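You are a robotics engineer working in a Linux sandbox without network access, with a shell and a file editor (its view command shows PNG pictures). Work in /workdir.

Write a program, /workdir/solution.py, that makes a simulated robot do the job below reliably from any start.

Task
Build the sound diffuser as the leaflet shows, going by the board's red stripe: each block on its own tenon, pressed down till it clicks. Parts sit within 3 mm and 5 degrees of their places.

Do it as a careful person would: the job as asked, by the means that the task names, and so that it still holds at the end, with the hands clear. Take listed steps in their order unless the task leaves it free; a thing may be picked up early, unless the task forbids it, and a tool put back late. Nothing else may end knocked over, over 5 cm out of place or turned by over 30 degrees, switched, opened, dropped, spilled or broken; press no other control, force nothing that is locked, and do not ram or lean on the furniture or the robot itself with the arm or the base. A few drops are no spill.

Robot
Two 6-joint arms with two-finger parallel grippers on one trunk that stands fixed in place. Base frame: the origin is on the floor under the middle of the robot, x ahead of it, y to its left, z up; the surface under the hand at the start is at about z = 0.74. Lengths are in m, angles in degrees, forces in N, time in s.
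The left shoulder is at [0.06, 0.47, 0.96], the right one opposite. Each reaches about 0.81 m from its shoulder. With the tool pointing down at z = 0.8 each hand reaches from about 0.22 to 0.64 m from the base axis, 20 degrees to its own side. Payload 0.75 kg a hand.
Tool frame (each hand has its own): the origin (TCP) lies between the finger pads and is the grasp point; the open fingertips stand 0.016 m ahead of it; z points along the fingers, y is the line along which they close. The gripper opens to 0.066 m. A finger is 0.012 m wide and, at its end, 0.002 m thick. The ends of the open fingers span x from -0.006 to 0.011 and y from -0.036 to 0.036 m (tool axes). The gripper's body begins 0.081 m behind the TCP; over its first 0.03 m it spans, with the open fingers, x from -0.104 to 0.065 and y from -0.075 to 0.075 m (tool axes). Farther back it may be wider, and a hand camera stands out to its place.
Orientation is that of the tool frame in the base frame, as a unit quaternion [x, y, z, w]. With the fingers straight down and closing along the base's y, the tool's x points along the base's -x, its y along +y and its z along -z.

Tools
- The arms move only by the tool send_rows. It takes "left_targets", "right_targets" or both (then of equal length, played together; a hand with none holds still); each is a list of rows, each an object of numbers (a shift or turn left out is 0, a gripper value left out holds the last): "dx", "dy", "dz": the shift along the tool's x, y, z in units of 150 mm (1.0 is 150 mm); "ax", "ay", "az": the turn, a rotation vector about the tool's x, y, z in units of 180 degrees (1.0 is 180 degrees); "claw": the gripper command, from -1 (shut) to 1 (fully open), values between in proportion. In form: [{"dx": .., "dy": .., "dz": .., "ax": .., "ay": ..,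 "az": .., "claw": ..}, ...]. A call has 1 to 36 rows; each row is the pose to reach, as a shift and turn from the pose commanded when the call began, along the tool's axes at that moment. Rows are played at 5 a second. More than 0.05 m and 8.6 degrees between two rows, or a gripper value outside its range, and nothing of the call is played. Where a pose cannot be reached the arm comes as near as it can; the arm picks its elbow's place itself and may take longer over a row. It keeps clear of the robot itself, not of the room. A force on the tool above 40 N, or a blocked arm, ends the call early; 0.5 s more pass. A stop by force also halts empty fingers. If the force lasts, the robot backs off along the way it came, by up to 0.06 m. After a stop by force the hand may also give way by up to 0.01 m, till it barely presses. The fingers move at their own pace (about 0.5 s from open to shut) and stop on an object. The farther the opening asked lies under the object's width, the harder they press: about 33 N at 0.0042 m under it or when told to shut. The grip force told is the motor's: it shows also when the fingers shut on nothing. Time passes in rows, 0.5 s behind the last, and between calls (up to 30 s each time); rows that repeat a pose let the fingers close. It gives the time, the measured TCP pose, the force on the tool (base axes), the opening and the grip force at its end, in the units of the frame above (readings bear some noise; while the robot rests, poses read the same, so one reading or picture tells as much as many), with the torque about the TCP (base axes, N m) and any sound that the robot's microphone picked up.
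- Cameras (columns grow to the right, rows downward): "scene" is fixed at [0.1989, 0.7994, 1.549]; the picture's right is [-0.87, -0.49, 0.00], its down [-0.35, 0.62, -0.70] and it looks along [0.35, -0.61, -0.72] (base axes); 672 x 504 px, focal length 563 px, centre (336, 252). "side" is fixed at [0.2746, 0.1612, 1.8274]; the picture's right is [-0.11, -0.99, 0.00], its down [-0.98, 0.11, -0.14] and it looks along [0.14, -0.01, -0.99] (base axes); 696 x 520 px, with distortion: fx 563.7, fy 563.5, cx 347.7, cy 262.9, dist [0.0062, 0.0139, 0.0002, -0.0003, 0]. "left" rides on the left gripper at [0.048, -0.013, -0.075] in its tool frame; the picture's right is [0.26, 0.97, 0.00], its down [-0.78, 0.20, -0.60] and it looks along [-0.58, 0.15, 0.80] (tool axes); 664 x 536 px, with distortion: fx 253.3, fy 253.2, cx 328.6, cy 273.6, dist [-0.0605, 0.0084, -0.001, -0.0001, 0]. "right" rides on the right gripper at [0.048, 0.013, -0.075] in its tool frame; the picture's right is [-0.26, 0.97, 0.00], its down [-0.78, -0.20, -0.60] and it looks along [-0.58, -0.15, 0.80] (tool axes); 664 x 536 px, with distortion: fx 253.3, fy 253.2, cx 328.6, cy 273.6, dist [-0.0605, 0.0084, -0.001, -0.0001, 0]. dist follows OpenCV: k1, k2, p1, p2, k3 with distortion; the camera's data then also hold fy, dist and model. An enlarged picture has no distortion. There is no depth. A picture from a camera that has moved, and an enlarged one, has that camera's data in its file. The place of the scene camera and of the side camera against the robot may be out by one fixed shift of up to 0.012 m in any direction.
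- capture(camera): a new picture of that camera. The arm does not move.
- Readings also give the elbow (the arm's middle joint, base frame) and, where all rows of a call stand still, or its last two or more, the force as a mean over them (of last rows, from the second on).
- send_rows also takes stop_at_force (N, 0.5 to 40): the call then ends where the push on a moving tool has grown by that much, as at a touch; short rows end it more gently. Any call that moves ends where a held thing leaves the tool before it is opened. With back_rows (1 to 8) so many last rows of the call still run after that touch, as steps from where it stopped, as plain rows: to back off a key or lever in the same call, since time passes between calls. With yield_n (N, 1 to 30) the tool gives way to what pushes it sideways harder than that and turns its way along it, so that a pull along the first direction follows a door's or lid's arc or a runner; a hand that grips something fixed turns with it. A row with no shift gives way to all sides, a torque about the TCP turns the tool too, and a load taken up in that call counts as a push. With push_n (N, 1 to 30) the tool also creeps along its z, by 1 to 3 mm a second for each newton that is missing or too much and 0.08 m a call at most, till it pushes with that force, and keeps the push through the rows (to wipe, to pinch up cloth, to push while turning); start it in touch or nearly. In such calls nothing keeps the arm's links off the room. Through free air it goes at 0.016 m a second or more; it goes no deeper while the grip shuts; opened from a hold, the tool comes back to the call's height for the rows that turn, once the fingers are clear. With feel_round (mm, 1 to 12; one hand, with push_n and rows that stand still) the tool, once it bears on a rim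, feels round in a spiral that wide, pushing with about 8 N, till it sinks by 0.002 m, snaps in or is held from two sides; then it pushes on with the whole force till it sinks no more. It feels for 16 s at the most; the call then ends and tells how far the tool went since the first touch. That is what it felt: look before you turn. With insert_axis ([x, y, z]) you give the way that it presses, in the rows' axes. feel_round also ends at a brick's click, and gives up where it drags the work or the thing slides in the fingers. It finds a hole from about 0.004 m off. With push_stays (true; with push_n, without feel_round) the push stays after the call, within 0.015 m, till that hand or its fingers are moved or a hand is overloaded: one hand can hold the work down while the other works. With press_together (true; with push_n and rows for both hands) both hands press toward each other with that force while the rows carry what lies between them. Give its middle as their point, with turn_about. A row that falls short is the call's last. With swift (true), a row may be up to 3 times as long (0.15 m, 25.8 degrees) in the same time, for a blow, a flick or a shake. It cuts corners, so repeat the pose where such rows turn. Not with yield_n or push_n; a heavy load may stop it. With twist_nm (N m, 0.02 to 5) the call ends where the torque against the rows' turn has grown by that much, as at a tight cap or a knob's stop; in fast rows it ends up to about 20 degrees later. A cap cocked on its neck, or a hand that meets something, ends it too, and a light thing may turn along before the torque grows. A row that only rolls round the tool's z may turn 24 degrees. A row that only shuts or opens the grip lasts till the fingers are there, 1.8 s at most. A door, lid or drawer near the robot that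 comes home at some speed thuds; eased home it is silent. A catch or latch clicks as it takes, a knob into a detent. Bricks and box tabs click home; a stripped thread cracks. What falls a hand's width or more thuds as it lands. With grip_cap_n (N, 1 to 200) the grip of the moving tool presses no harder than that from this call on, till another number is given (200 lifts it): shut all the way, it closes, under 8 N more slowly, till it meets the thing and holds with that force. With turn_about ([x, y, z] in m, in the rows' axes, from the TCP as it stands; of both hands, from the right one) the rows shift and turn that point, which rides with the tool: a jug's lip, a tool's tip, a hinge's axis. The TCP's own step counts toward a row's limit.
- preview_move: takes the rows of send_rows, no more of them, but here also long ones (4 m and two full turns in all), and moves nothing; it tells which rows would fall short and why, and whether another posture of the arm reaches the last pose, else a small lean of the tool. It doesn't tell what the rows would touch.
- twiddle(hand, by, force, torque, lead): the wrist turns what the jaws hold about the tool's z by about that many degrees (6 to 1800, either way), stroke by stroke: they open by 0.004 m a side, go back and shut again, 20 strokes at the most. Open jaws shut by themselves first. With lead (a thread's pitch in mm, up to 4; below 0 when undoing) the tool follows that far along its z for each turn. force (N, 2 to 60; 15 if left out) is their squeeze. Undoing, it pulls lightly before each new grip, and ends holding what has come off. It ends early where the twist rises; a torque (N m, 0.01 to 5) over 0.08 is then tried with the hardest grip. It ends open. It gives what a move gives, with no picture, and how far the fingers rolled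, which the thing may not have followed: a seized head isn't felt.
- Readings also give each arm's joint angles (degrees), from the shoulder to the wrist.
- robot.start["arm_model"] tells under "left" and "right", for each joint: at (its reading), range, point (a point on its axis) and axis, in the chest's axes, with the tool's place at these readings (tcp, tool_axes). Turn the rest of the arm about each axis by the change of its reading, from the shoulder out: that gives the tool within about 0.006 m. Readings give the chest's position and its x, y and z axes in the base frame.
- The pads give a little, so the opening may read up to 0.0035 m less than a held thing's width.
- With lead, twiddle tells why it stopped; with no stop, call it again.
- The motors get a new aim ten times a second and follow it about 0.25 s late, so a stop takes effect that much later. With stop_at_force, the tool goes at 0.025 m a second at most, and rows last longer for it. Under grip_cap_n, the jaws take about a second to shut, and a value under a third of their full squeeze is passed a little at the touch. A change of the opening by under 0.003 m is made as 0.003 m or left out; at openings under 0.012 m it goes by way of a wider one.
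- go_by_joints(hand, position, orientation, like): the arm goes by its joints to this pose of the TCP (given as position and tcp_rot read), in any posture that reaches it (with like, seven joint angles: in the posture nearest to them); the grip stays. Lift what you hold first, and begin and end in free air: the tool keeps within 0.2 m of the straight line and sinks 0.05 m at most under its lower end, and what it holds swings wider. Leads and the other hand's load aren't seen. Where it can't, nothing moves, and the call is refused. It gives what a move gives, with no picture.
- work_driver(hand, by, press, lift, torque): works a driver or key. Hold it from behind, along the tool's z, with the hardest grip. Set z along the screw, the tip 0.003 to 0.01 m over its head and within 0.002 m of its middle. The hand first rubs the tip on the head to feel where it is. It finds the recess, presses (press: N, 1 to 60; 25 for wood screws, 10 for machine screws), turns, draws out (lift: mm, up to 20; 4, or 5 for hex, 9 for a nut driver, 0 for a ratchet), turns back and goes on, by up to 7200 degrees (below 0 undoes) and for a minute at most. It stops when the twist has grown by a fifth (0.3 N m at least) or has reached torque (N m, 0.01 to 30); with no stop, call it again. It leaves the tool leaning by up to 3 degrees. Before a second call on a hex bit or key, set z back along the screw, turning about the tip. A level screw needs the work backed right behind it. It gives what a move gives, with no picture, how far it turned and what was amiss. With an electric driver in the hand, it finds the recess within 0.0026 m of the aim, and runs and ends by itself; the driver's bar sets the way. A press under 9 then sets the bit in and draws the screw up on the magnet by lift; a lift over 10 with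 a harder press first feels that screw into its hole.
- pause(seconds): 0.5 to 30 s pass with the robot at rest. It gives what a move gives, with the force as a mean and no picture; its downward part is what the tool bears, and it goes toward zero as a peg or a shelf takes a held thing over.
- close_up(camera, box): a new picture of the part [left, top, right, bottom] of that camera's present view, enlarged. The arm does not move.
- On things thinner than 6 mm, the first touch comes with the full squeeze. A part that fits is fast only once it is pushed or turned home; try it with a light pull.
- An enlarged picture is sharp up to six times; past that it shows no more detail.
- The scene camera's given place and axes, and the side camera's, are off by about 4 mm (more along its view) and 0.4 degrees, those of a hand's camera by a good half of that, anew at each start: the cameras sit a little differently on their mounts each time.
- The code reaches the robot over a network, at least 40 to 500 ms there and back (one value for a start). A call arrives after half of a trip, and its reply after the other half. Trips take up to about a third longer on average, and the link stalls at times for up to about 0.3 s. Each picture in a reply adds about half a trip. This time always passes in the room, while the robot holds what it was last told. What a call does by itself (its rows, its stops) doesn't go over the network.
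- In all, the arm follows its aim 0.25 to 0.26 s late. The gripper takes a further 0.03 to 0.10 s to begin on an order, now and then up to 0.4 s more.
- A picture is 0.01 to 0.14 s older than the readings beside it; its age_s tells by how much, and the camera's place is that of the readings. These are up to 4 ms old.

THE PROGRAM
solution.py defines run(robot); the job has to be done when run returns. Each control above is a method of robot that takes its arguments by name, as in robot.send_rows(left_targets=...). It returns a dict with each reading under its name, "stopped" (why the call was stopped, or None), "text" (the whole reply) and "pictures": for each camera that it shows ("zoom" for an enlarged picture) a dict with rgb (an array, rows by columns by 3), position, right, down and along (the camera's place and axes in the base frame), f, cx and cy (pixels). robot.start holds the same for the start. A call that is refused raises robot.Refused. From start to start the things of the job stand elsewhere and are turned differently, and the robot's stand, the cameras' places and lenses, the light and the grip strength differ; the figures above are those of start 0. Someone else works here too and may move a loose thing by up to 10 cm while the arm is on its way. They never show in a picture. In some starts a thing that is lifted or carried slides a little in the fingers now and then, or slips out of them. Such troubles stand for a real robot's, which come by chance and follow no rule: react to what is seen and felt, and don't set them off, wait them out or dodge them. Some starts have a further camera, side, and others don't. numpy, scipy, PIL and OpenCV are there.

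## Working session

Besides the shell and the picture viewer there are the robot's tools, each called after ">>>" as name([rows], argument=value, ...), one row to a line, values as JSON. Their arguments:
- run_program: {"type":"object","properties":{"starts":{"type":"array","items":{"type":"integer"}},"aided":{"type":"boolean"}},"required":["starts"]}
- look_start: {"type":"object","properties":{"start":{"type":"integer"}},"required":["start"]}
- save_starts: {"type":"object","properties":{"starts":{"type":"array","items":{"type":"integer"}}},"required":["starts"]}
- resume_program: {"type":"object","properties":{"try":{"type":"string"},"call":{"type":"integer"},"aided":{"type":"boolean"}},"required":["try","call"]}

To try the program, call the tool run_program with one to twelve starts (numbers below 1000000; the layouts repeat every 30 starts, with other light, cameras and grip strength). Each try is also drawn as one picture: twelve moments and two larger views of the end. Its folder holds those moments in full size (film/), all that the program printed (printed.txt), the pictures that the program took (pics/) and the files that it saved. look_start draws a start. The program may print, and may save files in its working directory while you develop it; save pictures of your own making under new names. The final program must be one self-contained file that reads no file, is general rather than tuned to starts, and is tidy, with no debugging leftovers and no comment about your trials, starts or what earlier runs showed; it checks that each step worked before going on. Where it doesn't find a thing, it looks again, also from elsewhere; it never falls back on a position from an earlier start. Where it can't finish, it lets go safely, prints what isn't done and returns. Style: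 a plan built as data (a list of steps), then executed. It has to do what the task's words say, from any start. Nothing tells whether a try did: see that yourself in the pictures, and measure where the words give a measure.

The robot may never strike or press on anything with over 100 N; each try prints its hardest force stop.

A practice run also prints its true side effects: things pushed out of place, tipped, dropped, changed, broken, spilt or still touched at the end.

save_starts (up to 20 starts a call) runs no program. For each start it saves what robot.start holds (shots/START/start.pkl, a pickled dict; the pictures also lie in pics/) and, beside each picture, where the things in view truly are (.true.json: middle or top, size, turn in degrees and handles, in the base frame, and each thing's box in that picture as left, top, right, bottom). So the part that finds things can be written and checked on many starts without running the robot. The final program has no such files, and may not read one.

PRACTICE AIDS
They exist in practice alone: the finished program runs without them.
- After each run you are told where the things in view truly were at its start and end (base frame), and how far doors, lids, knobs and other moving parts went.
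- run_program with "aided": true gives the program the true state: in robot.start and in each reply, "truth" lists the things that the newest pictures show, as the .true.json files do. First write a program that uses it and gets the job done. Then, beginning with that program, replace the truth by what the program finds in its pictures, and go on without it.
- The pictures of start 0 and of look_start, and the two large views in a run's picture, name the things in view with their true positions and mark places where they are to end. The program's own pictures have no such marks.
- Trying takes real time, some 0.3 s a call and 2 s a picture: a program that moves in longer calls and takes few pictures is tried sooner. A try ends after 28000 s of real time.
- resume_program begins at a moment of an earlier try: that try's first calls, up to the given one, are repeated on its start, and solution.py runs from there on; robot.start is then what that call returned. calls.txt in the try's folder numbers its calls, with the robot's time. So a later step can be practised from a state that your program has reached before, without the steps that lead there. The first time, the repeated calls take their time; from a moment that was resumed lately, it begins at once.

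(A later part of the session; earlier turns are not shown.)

```bash
cd /workdir && cat src/70_bench.py src/80_job.py
```

```text
# ---------------------------------------------------------------- looking and moving about

LOOKOUTS = [np.array([x, y, TABLE + 30 * MM]) for y in (0.58, 0.33, 0.08, -0.17) for x in (0.30, 0.47, 0.62)]


def upper_hull(values):
    """The indices at which a string drawn tight over the values touches them."""
    hull = []
    for i, value in enumerate(values):
        while len(hull) > 1 and (values[hull[-1]] - values[hull[-2]]) * (i - hull[-2]) <= (value - values[hull[-2]]) * (hull[-1] - hull[-2]) + 1e-9:
            hull.pop()
        hull.append(i)
    return hull


class Bench:
    """What the robot knows of the table, with the looks and moves that all steps share."""

    def __init__(self, robot):
        self.robot = robot
        self.arms = {side: Arm(robot, side) for side in ("left", "right")}
        self.calibrated, self.parked = [], []
        self.ground, self.board, self.blocks = Ground(), None, []

    def boxes(self, *but):
        """All known things but these blocks, cells or the whole board."""
        boxes = [block.box() for block in self.blocks if block not in but]
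        if self.board and self.board not in but:
            boxes += [self.board.slab(), *(self.board.part(cell) for cell in self.board.pattern if cell not in but)]
        return boxes

    def relief(self, *but):
        return Relief(self.ground, self.boxes(*but))

    def travel(self, arm, goal):
        """Takes the hand to the goal, over whatever stands on the way."""
        for other in self.arms.values():
            if other is not arm:
                self.park(other)
        if arm in self.parked:
            self.parked.remove(arm)
        self.cross(arm, goal)

    def cross(self, arm, goal):
        way = np.array([arm.pose, *(arm.links.pose(q + arm.offsets) for q in arm.route([goal], 10 * MM))])
        points = apply_each(way, hand_points(arm.width, arm.held))
        rise = np.maximum(self.relief().rise(points, 17.5 * MM).max(1) + 20 * MM, 0)
        if rise[0] > 8 * MM:
            arm.move(raised(way[0], rise[0]), stride=25 * MM)
        arm.move(*(raised(way[i], rise[i]) for i in upper_hull(rise)[1:]))
        if rise[-1] > 3 * MM:
            arm.move(goal, stride=20 * MM)

    def park(self, arm):
        if arm not in self.parked:
            self.cross(arm, tool_down(arm.links.shoulder + (0.24, 0, 0.04), 0))
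            self.parked.append(arm)

    def above(self, arm, M, least, margin=10 * MM):
        """The pose raised by at least so much, and as far as the hand needs to be clear of everything."""
        rise = self.relief().rise(apply(M, hand_points(arm.opening, arm.held)), margin).max()
        return raised(M, max(least, rise + 10 * MM))

    def look(self, arm):
        picture = self.robot.capture(camera=arm.side)["pictures"][arm.side]
        arm.sharpen(camera_pose(picture) @ inv(arm.mount_as_told), 0.15 * DEG)
        fingers = [apply(arm.pose, finger_corners(arm.width, sign)) for sign in (-1, 1)]
        return View(picture, arm.pose @ arm.mount, fingers)

    def look_at(self, arm, point, distance, turn=0.0, least_lean=0.0):
        """A picture of the point from the arm's camera, or None where the arm cannot get one."""
        M = arm.outlook(point, distance, turn, least_lean)
        if M is None:
            return None
        if arm.opening < FULL_OPENING:
            self.travel(arm, self.above(arm, arm.pose, 0))
            arm.grip(FULL_OPENING)
        self.travel(arm, self.above(arm, M, 0, 17.5 * MM))
        return self.look(arm)

    def nearest_arms(self, point):
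        return sorted(self.calibrated, key=lambda arm: norm(point - arm.links.shoulder))

    def follow_board(self, view, others=(), wide=False):
        """The board as the picture shows it near where it was, or None; wide searches the whole table."""
        others = [*others, *self.boxes(self.board)]
        reach = np.clip(3 * MM * view.f / (view.eye[2] - BOARD_TOP), 3, 6)
        guesses = [search_board(view, self.board)[0]] if wide else []
        guesses += [nudged(self.board.pose, np.r_[x, y, 0, 0, 0, 0] * 4 * MM) for x in (0, -1, 1) for y in (0, -1, 1)]
        best = None
        for guess in guesses:
            found = fit_board(view, self.board, guess, spread(4, 2, 0.7, 1.5), others, reach)
            if found.seen > 150 and found.support > (best.support if best else 0.45):
                best = found
            if best and best.support > 0.7:
                break
        if best:
            self.board.pose = level(best.pose, BOARD_TOP)
        return best

    def note_blocks(self, view, centre, radius):
        """Brings the list of loose blocks, and the map of the table, up to date from a picture."""
        doubted = []
        for block in sorted(self.blocks, key=lambda block: norm(block.at - view.eye)):
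            others = self.boxes(block, *doubted)
            if norm((block.at - centre)[:2]) < radius and plain_to_see(view, block, others):
                seen = refit(view, block, others, self.ground)
                block.merit = (block.merit + seen.merit) / 2
                if seen.merit > 0.4:
                    block.pose = seen.pose
                else:
                    doubted.append(block)
        for new in find_blocks(view, centre, radius, self.boxes(*doubted), self.ground):
            rivals = [old for old in doubted if clash(view, old, new)]
            self.blocks = [block for block in self.blocks if block not in rivals] + [new]
            for old in rivals:
                doubted.remove(old)
                R = nearest_turn(new.pose[:3, :3], old.pose[:3, :3])
                if old.kind == new.kind and abs(R[:, 2] @ new.pose[:3, 2]) > 0.9 and norm(old.at - new.at) < 15 * MM:
                    old.pose, old.merit, self.blocks[-1] = frame(R, new.at), new.merit, old
        self.blocks = [block for block in self.blocks if block not in doubted or block.merit > 0.3]
        for block in self.blocks:
            if block not in doubted and not block.ends_known and norm((block.at - centre)[:2]) < radius:
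                settle_ends(view, block, self.boxes(block))
        self.ground.note(view, self.boxes())

    def survey(self, point, distance=0.3, turn=0.0):
        for arm in self.nearest_arms(point):
            view = self.look_at(arm, point, distance, turn)
            if view:
                return self.note_blocks(view, point, 0.24)

    def missing(self):
        """The kinds of which fewer loose blocks are known than the board still needs."""
        needed = [kind for cell, kind in self.board.pattern.items() if cell not in self.board.filled]
        return [kind for kind in HEIGHTS if sum(block.kind == kind for block in self.blocks) < needed.count(kind)]

    def take_stock(self, near):
        """Looks round, first near the point, till every block that is still needed is accounted for."""
        near = np.array([*np.clip(near[:2], *WORKSPACE), TABLE + 30 * MM])
        points = [near, *sorted(LOOKOUTS, key=lambda point: norm(point - near))]
        for turn, point in itertools.product((0, 90 * DEG), points):
            self.survey(point, turn=turn)
            if not self.missing():
                return


# ---------------------------------------------------------------- the steps of the job

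CALIBRATION_VIEWS = [(0.28, 0, 10), (0.24, 75, 0), (0.24, -75, 0), (0.2, 0, 25), (0.3, 135, 0), (0.3, -135, 0), (0.36, 100, 0), (0.36, -100, 0)]


class Job(Bench):
    def views_of_table(self, least_lean=0.0):
        """Yields pictures from the scene camera, then from the hands at one lookout after another."""
        yield View(self.robot.capture(camera="scene")["pictures"]["scene"])
        for point in sorted(LOOKOUTS, key=lambda point: norm(point - (0.6, 0.2, TABLE))):
            view = self.look_at(self.arms["left" if point[1] > 0 else "right"], point, 0.33, 0, least_lean)
            if view:
                yield view

    def study_leaflet(self):
        for view in self.views_of_table(15 * DEG):
            self.pattern = read_leaflet(view)
            if self.pattern:
                return
        raise Trouble("the leaflet's view from above cannot be read")

    def find_board(self):
        """Finds the board whose tenons and stripe lie as the leaflet shows."""
        board = self.board or Board(None, self.pattern)
        for view in self.views_of_table():
            pose, score = search_board(view, board)
            if score > 0.42:
                board.pose, self.board = pose, board
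                return
        raise Trouble("the board is nowhere to be seen")

    def calibrate_arms(self, *sides):
        """Learns where the arms truly are from their views of the board, and starts the map of the table anew."""
        sights, misfit = [], np.inf
        self.ground, self.blocks = Ground(), []
        for arm in (self.arms[side] for side in sides):
            own = 0
            for distance, turn, lean in CALIBRATION_VIEWS:
                view = self.look_at(arm, self.board.pose[:3, 3], distance, turn * DEG, lean * DEG) if own < 4 else None
                if view and view.eye[2] - BOARD_TOP > 0.65 * norm(view.eye - self.board.pose[:3, 3]):
                    found = fit_board(view, self.board, search_board(view, self.board)[0], spread(10, 10, 4, 4), reach=5)
                    if found.support > 0.5:
                        own += 1
                        sights.append((arm, arm.q, view.pose, found))
                        self.board.pose, misfit = calibrate(sights, level(found.pose, BOARD_TOP))
            if own < 2 or misfit > 2.5:
                raise Trouble(f"the {arm.side} camera's views of the board do not agree")
        self.calibrated = [self.arms[side] for side in sides]

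    def survey_round_board(self):
        x, y, _ = self.board.pose[:3, 3]
        for aside, ahead in ((0.13, x), (0.13, 0.31), (-0.13, 0.31), (-0.13, x - 0.05)):
            self.survey(np.array([ahead, y + aside, TABLE + 30 * MM]))

    def survey_table(self):
        for point in LOOKOUTS:
            self.survey(point)

    def check_board(self):
        """Looks at the whole board, wherever it has got to."""
        arm = self.arms["left"]
        for turn in (0, 75 * DEG, -75 * DEG):
            view = self.look_at(arm, apply(self.board.pose, (0, 0, 0.03)), 0.3, turn)
            if view and self.follow_board(view, wide=True):
                return self.note_blocks(view, self.board.pose[:3, 3], 0.24)
            self.find_board()
        raise Trouble("the board cannot be made out")

    def draw_board(self):
        """Slides the board, by a tenon or a fitted block, into the left arm's easy reach."""
        arm, board = self.arms["left"], self.board
        for _ in range(3):
            self.check_board()
            shift = plan_drag(board, arm, self.relief(board))
            if norm(shift) < 15 * MM:
                return
            cell, hold, opening = self.plan_pull(arm, shift)
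            self.travel(arm, self.above(arm, board.pose @ hold, 50 * MM))
            arm.grip(opening)
            for height in (25 * MM, 18 * MM):
                found = self.follow_board(self.look(arm))
                if not found:
                    raise Trouble("the board is not where it was")
                arm.move(self.above(arm, found.pose @ hold, height, 5 * MM))
            arm.move(found.pose @ hold, stride=10 * MM, free=False)
            arm.grip(0)
            if abs(arm.width - 2 * board.part(cell).half[0]) > 4 * MM:
                raise Trouble("the fingers missed the board")
            gripped = inv(arm.pose) @ board.pose
            try:
                arm.move(frame(p=shift) @ found.pose @ hold, stride=12 * MM, free=False)
            finally:
                board.pose = level(arm.pose @ gripped, BOARD_TOP)
            arm.move(arm.pose, free=False)
            arm.grip(opening)
            arm.move(self.above(arm, arm.pose, 40 * MM))
        self.check_board()

    def plan_pull(self, arm, shift):
        """(cell, tool pose in the board's axes, opening) for pulling the board along the shift."""
        board, options = self.board, []
        for cell in board.pattern:
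            part, relief = board.part(cell), self.relief(cell)
            anchor = board.spot(cell, 2 * part.half[2] - (7 if cell in board.filled else -0.5) * MM)
            ahead, aside = board.pose[:3, :3] @ anchor @ np.array([shift, np.cross(shift, (0, 0, 1))]).T / norm(shift)
            for quarter, lean in itertools.product(QUARTERS, np.arange(0, 31, 10) * DEG):
                R = quarter[:3, :3] @ rot_y(np.pi - lean)
                M = board.pose @ frame(R, anchor - R @ PAD)
                effort = working_effort(arm, M) + working_effort(arm, frame(p=shift) @ M)
                if effort < np.inf:
                    opening, cost = elbow_room(relief, M, 2 * part.half[0])
                    options.append((effort + cost + 40 * abs(aside) - 20 * ahead, cell, inv(board.pose) @ M, opening))
        if not options or min(option[0] for option in options) == np.inf:
            raise Trouble("there is nothing on the board that the hand can pull it by")
        return min(options, key=lambda option: option[0])[1:]

    def pick(self, block, grasp):
        arm = grasp.arm
        planned = block.pose
        self.travel(arm, self.above(arm, planned @ inv(grasp.hold), 70 * MM))
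        arm.grip(FULL_OPENING)
        view = self.look(arm)
        self.note_blocks(view, block.at, 0.15)
        for height in (28 * MM, None):
            seen = refit(view, block, self.boxes(block), self.ground)
            if block not in self.blocks or seen.merit < 0.3:
                self.blocks = [other for other in self.blocks if other is not block]
                raise Trouble(f"the {block.kind} block is not where it was")
            block.pose = seen.pose
            goal = block.pose @ inv(grasp.hold)
            opening, _ = elbow_room(self.relief(block), goal, SIDE)
            if not opening or norm(gap(block.pose, planned)[3:]) > 15 * DEG or arm.links.effort(goal) == np.inf:
                raise Trouble(f"the grasp planned for the {block.kind} block no longer suits")
            if height:
                arm.move(self.above(arm, goal, height), stride=25 * MM)
                view = self.look(arm)
        arm.grip(opening)
        if norm(gap(goal, arm.pose)[:2]) > (opening - SIDE) / 4:
            arm.move(self.above(arm, goal, 25 * MM))
        arm.move(goal, stride=12 * MM)
        if arm.pose[2, 3] - goal[2, 3] > 2.5 * MM:
            arm.move(goal)
        if arm.pose[2, 3] - goal[2, 3] > 6 * MM:
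            raise Trouble(f"the fingers did not get down round the {block.kind} block")
        hold = inv(arm.pose) @ block.pose
        arm.grip(0)
        if abs(arm.width - SIDE) > 3.5 * MM:
            arm.grip(opening)
            raise Trouble(f"the fingers did not close on the {block.kind} block's flanks")
        self.blocks.remove(block)
        arm.held = block.placed(frame(grasp.hold[:3, :3], hold[:3, 3] * (1, 0, 1)))
        arm.held.merit = 1.0
        arm.move(self.above(arm, arm.pose, 40 * MM, 5 * MM), stride=15 * MM, free=False)

    def gauge(self, arm, view):
        """Measures how the block sits in the fingers, and returns its box in the base frame."""
        if arm.width < SIDE - 6 * MM:
            raise Trouble(f"the {arm.held.kind} block has slipped out of the fingers")
        view, held = view.between_fingers(arm.mount), arm.held
        doubt = np.array([3 * MM, 1 * MM, 3 * MM, 0.7 * DEG, 2 * DEG, 0.7 * DEG])
        best = None
        for x, z, turn in itertools.product((0, -4 * MM, 4 * MM), (0, 4 * MM, 8 * MM), (0, -7 * DEG, 7 * DEG)):
            found = fit(view, BLOCK_EDGES[held.kind], nudged(held.pose, np.array([x, 0, z, 0, turn, 0])), doubt, reach=6, faint=0.1)
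            if best is None or found.support > best.support + 0.03:
                best = found
            if best.support > min(0.8, held.merit - 0.07):
                break
        if best.support < 0.35:
            raise Trouble(f"the {held.kind} block cannot be made out in the fingers")
        held.pose, held.merit = best.pose, best.support
        return held.placed(arm.pose @ held.pose).box()

    def let_go(self, arm, opening, pose):
        arm.grip(opening)
        block, arm.held = arm.held.placed(pose), None
        return block

    def put_down(self, arm, pose):
        self.travel(arm, raised(pose @ inv(arm.held.pose), 20 * MM))
        self.gauge(arm, self.look(arm))
        goal = pose @ inv(arm.held.pose)
        opening, _ = elbow_room(self.relief(), goal, SIDE)
        if not opening or arm.links.effort(goal) == np.inf:
            raise Trouble(f"the {arm.held.kind} block has shifted in the fingers")
        arm.move(raised(goal, 10 * MM))
        arm.move(raised(goal, -3 * MM), stride=5 * MM, free=False)
        self.blocks.append(self.let_go(arm, opening, pose))
        arm.move(self.above(arm, goal, 30 * MM), stride=15 * MM)

    def peer_at_ends(self, block):
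        """Looks at a lying block from the side, for the end that has the socket."""
        for sign, turn in itertools.product((1, -1), (0, 90 * DEG, -90 * DEG)):
            for arm in self.nearest_arms(block.at):
                axis = block.pose[:3, 2] * (1, 1, 0)
                point = block.at + 0.11 * sign * axis * np.sign(axis @ (arm.links.shoulder - block.at))
                M = arm.outlook(point, 0.19, wrap(bearing(axis) + np.pi / 2 - arm.heading(point), np.pi) + turn)
                if M is not None and lean_of(M) < 30 * DEG and block in self.blocks and not block.ends_known:
                    self.travel(arm, self.above(arm, M, 0))
                    self.note_blocks(self.look(arm), block.at, 0.1)

    def fetch(self, cell):
        """Ends with a block for the cell held upright in the left hand."""
        arm, kind = self.arms["left"], self.board.pattern[cell]
        for _ in range(5):
            blocks = [block for block in self.blocks if block.kind == kind]
            options = []
            for block in (block for block in blocks if block.upright):
                relief = self.relief(block, cell)
                for grasp in grasps_on(block, arm, relief, FITTING_LEAN)[:6]:
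                    cost = grasp.cost + plan_fitting(arm, grasp.hold, self.board, cell, relief)[0] + 2 * (block.at[0] - 0.6)
                    options.append((cost, block, grasp))
            cost, block, grasp = min(options, key=lambda option: option[0], default=(np.inf, None, None))
            if cost < 5 or not self.bring_nearer(blocks):
                if cost == np.inf:
                    raise Trouble(f"no {kind} block can be taken up")
                return self.pick(block, grasp)
        raise Trouble(f"no {kind} block could be brought within reach")

    def bring_nearer(self, blocks):
        """Ferries, turns or stands up one of the blocks, if there is a way to."""
        for block in sorted(blocks, key=lambda block: block.at[0]):
            if not block.ends_known and abs(block.pose[2, 2]) < 0.7:
                self.peer_at_ends(block)
            move = plan_move(block, self.arms, self.relief(block)) if block in self.blocks else None
            if move:
                self.pick(block, move[0])
                self.put_down(move[0].arm, move[1])
                return True
        return False

    def sight_seat(self, arm, cell, quarter):
        """From one picture: the tool's pose with the block seated, and the nudge that its foot needs to get there."""
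        view = self.look(arm)
        found = self.follow_board(view, [self.gauge(arm, view)])
        if not found:
            raise Trouble("the board is not where it was")
        seat = found.pose @ inv(self.board.pose) @ self.board.seat(cell).pose @ quarter
        foot = frame(p=(0, 0, -arm.held.height / 2))
        return seat @ inv(arm.held.pose), gap(seat @ foot, arm.pose @ arm.held.pose @ foot)

    def line_up(self, arm, cell, quarter, height, play):
        """Brings the block's foot to this height straight over its seat; returns the tool's pose at the seat."""
        for _ in range(6):
            goal, miss = self.sight_seat(arm, cell, quarter)
            if norm(miss[:2]) < play and norm(miss[3:]) < 1.2 * DEG and -miss[2] < height + 5 * MM:
                return goal
            arm.move(raised(goal, height), stride=10 * MM)
            play += 0.15 * MM
        if norm(miss[:2]) > 2.5 * MM:
            raise Trouble("the block cannot be lined up with its tenon")
        return goal

    def sinks(self, arm, goal, height):
        """Lowers the block a little past an edge that it might land on, and tells whether it went by."""
        arm.move(raised(goal, height - 6 * MM), stride=4 * MM, free=False)
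        return arm.pose[2, 3] - goal[2, 3] < height - 3.5 * MM

    def seat_block(self, cell):
        """Lowers the held block onto the cell's tenon and lets go."""
        arm = self.arms["left"]
        _, quarter, opening = plan_fitting(arm, arm.held.pose, self.board, cell, self.relief(cell))
        if quarter is None or opening is None:
            raise Trouble("the cell is out of reach with this grasp")
        edges = sorted({headroom_over(self.board, cell), TENON_HEIGHT}, reverse=True)
        self.travel(arm, raised(self.board.seat(cell).pose @ quarter @ inv(arm.held.pose), edges[0] + 16 * MM))
        for _ in range(8):
            goal = self.line_up(arm, cell, quarter, edges[0] + 5 * MM, 1.0 * MM)
            if self.sinks(arm, goal, edges[0]):
                if len(edges) > 1:
                    edges.pop(0)
                    arm.move(raised(goal, edges[0] + 6 * MM), stride=10 * MM, free=False)
                    continue
                arm.move(raised(goal, -2 * MM), stride=4 * MM, free=False)
                _, miss = self.sight_seat(arm, cell, quarter)
                if -miss[2] < 4.5 * MM and norm(miss[:2]) < 2.5 * MM:
                    self.let_go(arm, min(opening, SIDE + 16 * MM), goal @ arm.held.pose)
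                    self.board.filled.add(cell)
                    arm.move(raised(goal, 30 * MM), stride=12 * MM, free=False)
                    return
            arm.move(raised(goal, edges[0] + 6 * MM), stride=10 * MM, free=False)
        raise Trouble("the block does not go onto its tenon")

    def press_home(self, cell):
        """Presses the seated block straight down with the shut fingertips till it clicks."""
        arm, block = self.arms["left"], self.board.seat(cell)
        top = apply(block.pose, (0, 0, block.height / 2 + MM))
        touch = tool_down(top, bearing(-arm.pose[:3, 0])) @ frame(p=-TIP)
        if arm.links.effort(raised(touch, 20 * MM)) == np.inf:
            raise Trouble("the cell is too far off to be pressed")
        if norm(gap(touch, arm.pose)[:2]) > 20 * MM:
            self.travel(arm, raised(touch, 25 * MM))
        arm.move(raised(touch, 12 * MM))
        arm.grip(0)
        if arm.width > 5 * MM:
            raise Trouble("the fingers closed on the block instead of over it")
        before = arm.clicks
        for depth in np.arange(8, 27, 3) * MM:
            arm.move(raised(touch, -depth), stride=6 * MM, free=False)
            if arm.clicks > before or arm.force[2] > 30:
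                break
        arm.move(raised(touch, 30 * MM), stride=20 * MM, free=False)
        arm.grip(FULL_OPENING)

    def fit_block(self, cell):
        arm = self.arms["left"]
        if cell not in self.board.filled:
            if not arm.held:
                self.fetch(cell)
            self.clicks_before = arm.clicks
            self.seat_block(cell)
        self.press_home(cell)
        if arm.clicks == self.clicks_before:
            raise Trouble("the block did not click")

    def recover(self):
        """Frees the hands after a trouble and looks at what has changed."""
        for arm in self.arms.values():
            if arm in self.parked:
                continue
            place = arm.pose[:3, 3]
            if arm.held and arm.width < SIDE - 6 * MM:
                arm.held = None
            if not arm.held and arm.opening < arm.width:
                arm.grip(min(arm.width + 12 * MM, FULL_OPENING))
            arm.move(self.above(arm, arm.pose, 30 * MM), stride=15 * MM, free=False)
            if arm.held:
                self.gauge(arm, self.look(arm))
                block = arm.held.placed(arm.pose @ arm.held.pose)
                move = plan_move(block, self.arms, self.relief(), [Grasp(arm, arm.held.pose, FULL_OPENING, 0)])
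                if not move:
                    raise Trouble("there is no room to put the block down")
                self.put_down(arm, move[1])
            if self.calibrated:
                self.check_board()
                self.take_stock(place)

    def rest(self):
        for arm in self.arms.values():
            self.park(arm)


# ---------------------------------------------------------------- the plan

PREPARATION = [
    ("read the leaflet", Job.study_leaflet),
    ("find the board", Job.find_board),
    ("calibrate the left arm", Job.calibrate_arms, "left"),
    ("look round the board", Job.survey_round_board),
    ("draw the board into reach", Job.draw_board),
    ("calibrate both arms", Job.calibrate_arms, "left", "right"),
    ("find the blocks", Job.survey_table),
]


def assembly(pattern):
    """One step for each block, lowest kind first, as the leaflet orders them."""
    cells = [cell for kind in HEIGHTS for cell in CELLS if pattern.get(cell) == kind]
    return [(f"fit the {pattern[c]} block in row {c[0] + 1}, column {c[1] + 1}", Job.fit_block, c) for c in cells]


def execute(job, plan, attempts=6):
    """Carries out the steps in order and returns those that are not done."""
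    for index, (name, step, *arguments) in enumerate(plan):
        for attempt in range(attempts):
            try:
                if attempt:
                    job.recover()
                step(job, *arguments)
                break
            except (Trouble, job.robot.Refused) as trouble:
                print(f"{name}: {trouble}")
        else:
            return plan[index:]
    return []


def run(robot):
    job = Job(robot)
    undone = execute(job, PREPARATION) or execute(job, assembly(job.pattern))
    undone += execute(job, [("take the hands clear", Job.rest)])
    print("Not done: " + "; ".join(step[0] for step in undone) if undone else "All blocks are fitted and have clicked.")
```

```bash
cd /workdir && cat src/50_board.py src/52_leaflet.py src/55_blocks.py
```

```text
# ---------------------------------------------------------------- finding the board


def level_grid(z, step, area=WORKSPACE):
    x, y = np.meshgrid(*(np.arange(a, b, step) for a, b in area.T), indexing="ij")
    return np.dstack([x, y, np.full_like(x, z)])


def search_board(view, board):
    """The board's rough pose anywhere on the table, and how well the picture's colours bear it out."""
    step, border = 4 * MM, 40
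    marks = [("red", STRIPE_MIDDLE + (x, 0, 0), 1.0) for x in np.linspace(-0.08, 0.08, 7)]
    for cell in CELLS:
        if cell in board.filled:
            marks.append((board.pattern[cell], board.spot(cell, HEIGHTS[board.pattern[cell]]), 1.0))
        else:
            marks.append(("wood", board.spot(cell, TENON_HEIGHT), 1.0 if cell in board.pattern else -1.0))
        if max(cell) < 4 and not board.filled:
            marks.append(("wood", board.spot(np.add(cell, 0.5), TENON_HEIGHT), -1.0))
    maps = {}
    for name, z in {(name, p[2]) for name, p, _ in marks}:
        likeness = sample(view.likeness(name), view.pixels(level_grid(BOARD_TOP + z, step)), 0)
        if name == "red":
            likeness = cv2.dilate(likeness, np.ones((3, 3)))
        maps[name, z] = np.pad(cv2.GaussianBlur(likeness, (0, 0), 0.8), border)
    rows, columns = np.subtract(maps["red", 0].shape, 2 * border)
    best = (-np.inf, None)
    for yaw in np.arange(-180, 180, 4) * DEG:
        score = np.zeros((rows, columns), np.float32)
        for name, p, weight in marks:
            i, j = np.round((rot_z(yaw) @ p)[:2] / step).astype(int) + border
            score += weight * maps[name, p[2]][i : i + rows, j : j + columns]
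        if score.max() > best[0]:
            xy = WORKSPACE[0] + step * np.array(np.unravel_index(score.argmax(), score.shape))
            best = (score.max(), frame(rot_z(yaw), (*xy, BOARD_TOP)))
    return best[1], best[0] / sum(weight for _, _, weight in marks if weight > 0)


def fit_board(view, board, guess, doubt, others=(), reach=4.0):
    own = Board(np.eye(4), board.pattern, board.filled).parts()
    return fit(view, board.edges(), guess, doubt, others, own, reach, light=1.0 if board.filled else 0.3)


# ---------------------------------------------------------------- calibrating an arm


def level(M, z):
    return frame(rot_z(yaw_of(M)), (M[0, 3], M[1, 3], z))


def calibrate(sights, board_pose):
    """Sets the joint offsets and camera mounts of the arms so that their sights of the board agree.

    A sight is (arm, joint readings, the camera pose assumed for it, its Fit). Returns the board's pose and the misfit.
    """
    arms = list(dict.fromkeys(sight[0] for sight in sights))
    doubt = np.r_[np.array([0.6, 0.8, 0.8, 2, 2, 2]) * DEG, [2 * MM] * 3, [0.25 * DEG] * 3]
    doubt = np.r_[0.05, 0.05, 10 * DEG, np.tile(doubt, len(arms))]
    measured = []
    for arm, q, camera, found in sights:
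        lever = np.eye(6)
        lever[:3, 3:] = np.cross(np.eye(3), found.pose[:3, 3] - camera[:3, 3]).T
        noise = np.linalg.inv(found.information + np.eye(6)) + lever @ np.diag(spread(0.4, 0.4, 0.1, 0.1) ** 2) @ lever.T
        measured.append((arm, q, inv(camera) @ found.pose, np.linalg.inv(np.linalg.cholesky(noise))))

    def adopt(x):
        for arm, values in zip(arms, (x * doubt)[3:].reshape(-1, 12)):
            arm.offsets, arm.mount = values[:6], nudged(arm.mount_as_told, values[6:])
        return nudged(board_pose, np.r_[x[:2] * doubt[:2], 0, 0, 0, x[2] * doubt[2]])

    def misses(x):
        pose = adopt(x)
        return np.concatenate([x] + [W @ gap(arm.links.pose(q + arm.offsets) @ arm.mount @ Z, pose) for arm, q, Z, W in measured])

    x = np.zeros(len(doubt))
    for _ in range(3):
        here = misses(x)
        J = np.array([misses(x + 1e-4 * unit) - here for unit in np.eye(len(x))]).T / 1e-4
        x -= np.linalg.lstsq(J, here, rcond=None)[0]
    return adopt(x), float(np.sqrt(np.mean(misses(x)[len(x) :] ** 2)))


# ---------------------------------------------------------------- reading the leaflet

PRINT_TONES = {  # light, warmth and greenness against the paper's
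    None: (-0.65, 0.0, 0.0),
    "cream": (-0.29, 0.27, 0.06),
    "teal": (-0.72, -0.43, 0.2),
    "orange": (-0.63, 0.79, -0.04),
    "black": (-1.02, 0.0, 0.0),
}


def squares_on_paper(view):
    """The corners of each dark four-sided patch that bright paper surrounds."""
    light, warm, _ = cv2.split(view.tone)
    for paper_level in (-0.1, 0.0, 0.1, 0.2, 0.35, 0.5):
        inked = ((light < paper_level) | (abs(warm - 0.15) > 0.18)).astype(np.uint8)
        inked = cv2.morphologyEx(inked, cv2.MORPH_OPEN, np.ones((5, 5), np.uint8))
        for outline in cv2.findContours(inked, cv2.RETR_LIST, cv2.CHAIN_APPROX_NONE)[0]:
            if not 1000 < -cv2.contourArea(outline, True) < 40000:
                continue
            hull = cv2.convexHull(outline)
            corners = cv2.approxPolyDP(hull, 0.04 * cv2.arcLength(hull, True), True)[:, 0]
            points, lines = outline[:, 0].astype(np.float32), []
            for a, b in zip(corners, np.roll(corners, -1, 0)):
                along, across = np.array([b - a, (b - a)[::-1] * (1, -1)]) @ (points - a).T / norm(b - a) ** 2
                side = points[(abs(along - 0.5) < 0.38) & (abs(across) < 0.15)]
                if len(side) > 5:
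                    dx, dy, x, y = cv2.fitLine(side, cv2.DIST_HUBER, 0, 0.01, 0.01)[:, 0]
                    lines.append(np.cross((x, y, 1), (dx, dy, 0)))
            if len(lines) == len(corners) == 4:
                meets = np.cross(np.roll(lines, 1, 0), lines)
                yield meets[:, :2] / (meets[:, 2:] + 1e-9)


def read_leaflet(view):
    """The pattern in the leaflet's view from above, or None where the picture does not show it plainly."""
    outline = np.float32([(-100, 100), (100, 100), (100, -112), (-100, -112)]) * MM
    patch = np.array(list(itertools.product((-7 * MM, 0, 7 * MM), repeat=2)))
    cells = np.array([Board.spot(cell)[:2] + patch for cell in CELLS])
    stripe = STRIPE_MIDDLE[:2] + np.linspace((-0.08, 0), (0.08, 0), 9)[:, None] + patch[3:6] / 2
    margin = np.linspace(outline, np.roll(outline, -1, 0), 8) * 1.1
    palette = np.array(list(PRINT_TONES.values()))
    best = (0.12, None)
    for corners, quarter in itertools.product(squares_on_paper(view), range(4)):
        H = cv2.getPerspectiveTransform(outline, np.roll(corners, quarter, 0).astype(np.float32))
        paper, red, inks = (sample(view.tone, cv2.perspectiveTransform(p, H)) for p in (margin, stripe, cells))
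        paper = np.median(paper, axis=(0, 1))
        if (red - paper)[..., 2].min(1).max() > -0.05:
            continue
        inks = (inks - paper) / max(np.ptp(np.percentile(inks[..., 1], [8, 92])) / 1.22, 0.5)
        for _ in range(3):  # takes out the shade that the print lies in
            misses = norm(inks[:, :, None] - palette).mean(1)
            inks -= np.median(inks.mean(1) - palette[misses.argmin(1)], axis=0)
        kinds = [list(PRINT_TONES)[i] for i in misses.argmin(1)]
        nearest, second = np.sort(misses).T[:2]
        if np.all(nearest < 0.55 * second) and set(kinds) >= set(HEIGHTS) and nearest.mean() < best[0]:
            best = (nearest.mean(), {cell: kind for cell, kind in zip(CELLS, kinds) if kind})
    return best[1]


# ---------------------------------------------------------------- finding blocks

LYING = rot_y(np.pi / 2)


def face_points(block, axis, sign, inset=4 * MM, count=5):
    """A grid of points on one of the block's faces."""
    half = block.box().half
    spans = [[sign * h] if i == axis else np.linspace(inset - h, h - inset, count) for i, h in enumerate(half)]
    return apply(block.pose, list(itertools.product(*spans)))


def top_points(block):
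    axis = np.argmax(abs(block.pose[2, :3]))
    return face_points(block, axis, np.sign(block.pose[2, axis]))


def slid(image, dx, dy):
    return cv2.warpAffine(image, np.array([[1.0, 0, -dx], [0, 1.0, -dy]]), image.shape[::-1])


def block_candidates(view, centre, radius, floor):
    """(score, block) for rectangles of the right colour and size at the heights of the blocks' upper faces."""
    step = 2.5 * MM
    size = int(2 * radius / step)
    levels = [(height, [(kind, SIDE, np.eye(3))]) for kind, height in HEIGHTS.items()]
    levels.append((SIDE, [(kind, height, LYING) for kind, height in HEIGHTS.items()]))
    found = []
    for rise, shapes in levels:
        best = {kind: np.zeros((2, size, size), np.float32) for kind, _, _ in shapes}
        for yaw in np.arange(0, 90, 6) * DEG:
            plane = frame(rot_z(yaw), (*centre[:2], floor + rise))
            tone = view.rectified(view.tone, plane, step, size)
            walls = []
            for dx, dy in ((1, 0), (0, 1)):
                change = cv2.blur(cv2.Sobel(tone, -1, dx, dy, ksize=1), (1 + 9 * dy, 1 + 9 * dx))
                power = cv2.transform(change * change, EDGE_WEIGHTS[None] ** 2)
                walls.append(cv2.log(power / (power + 0.22**2) + 0.03))
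            for kind, length, posture in shapes:
                colour = view.rectified(view.likeness(kind), plane, step, size)
                for quarter in range(1 + (length != SIDE)):
                    x, y = np.roll([length, SIDE], quarter) / step / 2
                    fill = cv2.blur(colour, (int(2 * x) - 2, int(2 * y) - 2))
                    if fill.max() < 0.5:
                        continue
                    sides = slid(walls[0], x, 0) + slid(walls[0], -x, 0) + slid(walls[1], 0, y) + slid(walls[1], 0, -y)
                    score = cv2.exp(sides / 4) * ramp(fill, 0.35, 0.85)
                    back = cv2.getRotationMatrix2D((size // 2, size // 2), -yaw / DEG, 1)
                    score = cv2.warpAffine(score, back, (size, size), flags=cv2.INTER_NEAREST)
                    better = score > best[kind][0]
                    best[kind][0][better], best[kind][1][better] = score[better], yaw + quarter * np.pi / 2
        for kind, _, posture in shapes:
            score, yaws = best[kind]
            for i, j in np.argwhere((score > 0.3) & (score == cv2.dilate(score, np.ones((7, 7))))):
                xy = centre[:2] + (np.array([j, i]) - size // 2) * step
                if np.all((xy > WORKSPACE[0]) & (xy < WORKSPACE[1])):
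                    found.append((score[i, j], Block(kind, frame(rot_z(yaws[i, j]) @ posture, (*xy, floor + rise / 2)))))
    return sorted(found, key=lambda item: -item[0])


def looks_right(view, block, others):
    """From 0 to 1: whether the upper face is of one even, fitting colour and the other faces suit it."""
    points = np.delete(top_points(block), [6, 7, 8, 11, 12, 13, 16, 17, 18], 0)
    rim = view.pixels(points)
    light = sample(view.tone, rim)[:, 0]
    plane = np.c_[points[:, :2] - block.at[:2], np.ones(len(points))]
    uneven = np.std(light - 0.7 * plane @ np.linalg.lstsq(plane, light, rcond=None)[0])
    merit = ramp(uneven, 0.16, 0.06) * ramp(sample(view.likeness(block.kind), rim).mean(), 0.3, 0.75)
    if block.kind == "cream":
        around = view.pixels(points.mean(0) + 1.8 * (points - points.mean(0)))
        merit *= ramp(np.median(light - sample(view.tone, around)[:, 0]), 0.05, 0.2)
    flanks = []
    for axis, sign in itertools.product(range(3), (-1, 1)):
        face, normal = face_points(block, axis, sign), block.pose[:3, axis] * sign
        sight = view.eye - face.mean(0)
        if normal[2] < 0.7 and normal @ sight > 0.2 * norm(sight):
            flanks += list(face[view.sees(face) & ~hidden(view.eye, face, others, 2 * MM)])
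    if len(flanks) > 8:
        pixels = view.pixels(np.array(flanks))
        colour = sample(view.likeness("wood" if block.kind == "cream" else block.kind), pixels).mean()
        shade = np.median(light) - np.median(sample(view.tone, pixels)[:, 0])
        merit *= ramp(colour, -0.2, 0.5) * ramp(shade, -0.25, 0.15)
    return merit


def settle_ends(view, block, others=()):
    """Looks for the socket in the end that faces the camera, and turns the block's z to suit."""
    for sign in (-1, 1):
        sight = view.eye - apply(block.pose, (0, 0, sign * block.height / 2))
        middle, rim = face_points(block, 2, sign, 12 * MM), face_points(block, 2, sign, 4 * MM, 2)
        facing = sign * block.pose[:3, 2] @ sight / norm(sight)
        points = np.vstack([middle, rim])
        if facing < 0.35 or facing * view.f / norm(sight) < 400 or not view.sees(points).all() or hidden(view.eye, points, others).any():
            continue
        shade = np.median(sample(view.tone, view.pixels(rim))[:, 0]) - np.percentile(sample(view.tone, view.pixels(middle))[:, 0], 30)
        if shade > 0.22 or shade < 0.12:
            if (shade > 0.22) == (sign > 0):
                block.pose = block.pose @ frame(rot_y(np.pi))
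            block.ends_known = True
        return


def overlap(one, other):
    """Whether two boxes take up much the same room."""
    inner = [np.vstack([apply(b.pose, CORNERS * (b.half - 6 * MM)), b.pose[:3, 3]]) for b in (one, other)]
    return any(np.all(abs(apply(inv(b.pose), p)) < b.half, axis=1).any() for b, p in zip((other, one), inner))


def clash(view, one, other):
    """Whether the two cannot both be what the picture shows."""
    if norm(one.at - other.at) > 0.16:
        return False
    covered = max(hidden(view.eye, top_points(a), [b.box()]).mean() for a, b in ((one, other), (other, one)))
    return covered > 0.3 or overlap(one.box(), other.box())


def plain_to_see(view, block, others):
    top, sight = top_points(block), view.eye - block.at
    return view.sees(top).all() and sight[2] > 0.5 * norm(sight) and hidden(view.eye, top, others).mean() < 0.2


def nearest_turn(R, target):
    """R turned by quarters about its own axes to lie nearest the target."""
    relative = R.T @ target
    turns = Rotation.create_group("O").as_matrix()
    return R @ turns[np.argmax((turns * relative).sum((1, 2)))]


def at_rest(block, floor):
    """The block's pose, set flat on the floor if that is how it nearly lies."""
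    R = block.pose[:3, :3]
    axis = np.argmax(abs(R[2]))
    up, rise = R[:, axis] * np.sign(R[2, axis]), block.box().half[axis]
    if up[2] < np.cos(6 * DEG) or abs(block.at[2] - rise - floor) > 8 * MM:
        return block.pose
    return frame(rot(np.cross(up, (0, 0, 1))) @ R, (*block.at[:2], floor + rise))


def refit(view, block, others, ground):
    """The block as the picture shows it near where it is thought to be."""
    others = [box for box in others if norm(box.pose[:3, 3] - block.at) < 0.2]
    reach = np.clip(2.5 * MM * view.f / norm(view.eye - block.at), 3, 7)
    guess = at_rest(block, ground.floor_at(block.at))
    doubt = spread(4, 3, 3, 5) if guess is block.pose else spread(4, 1.5, 0.4, 5)
    found = fit(view, BLOCK_EDGES[block.kind], guess, doubt, others, reach=reach, faint=0.1)
    seen = block.placed(found.pose)
    seen.merit = ramp(found.support, 0.3, 0.8) * looks_right(view, seen, others)
    return seen


def find_blocks(view, centre, radius, known, ground, floor=TABLE + 2 * MM):
    """The loose blocks that show within the radius; known are the boxes of things already accounted for."""
    rivals = []
    for score, block in block_candidates(view, centre, radius, floor):
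        free = not any(overlap(block.box(), box) for box in known if norm(box.pose[:3, 3] - block.at) < 0.2)
        if free and plain_to_see(view, block, known) and looks_right(view, block, known) > 0.05:
            rivals.append((score, block))
    chosen = []
    for _ in range(2):  # the second time round, the blocks first chosen may hide parts of others
        ranked = []
        for score, rough in rivals[:40]:
            block = refit(view, rough, [*known, *(b.box() for b in chosen if not clash(view, b, rough))], ground)
            block.merit *= np.sqrt(score)
            ranked.append((block, score, rough))
        ranked.sort(key=lambda item: -item[0].merit)
        rivals, chosen = [(score, rough) for block, score, rough in ranked if block.merit > 0.08], []
        for block, _, _ in ranked:
            if block.merit > 0.4 and not any(clash(view, block, b) for b in chosen):
                chosen.append(block)
    return chosen
```

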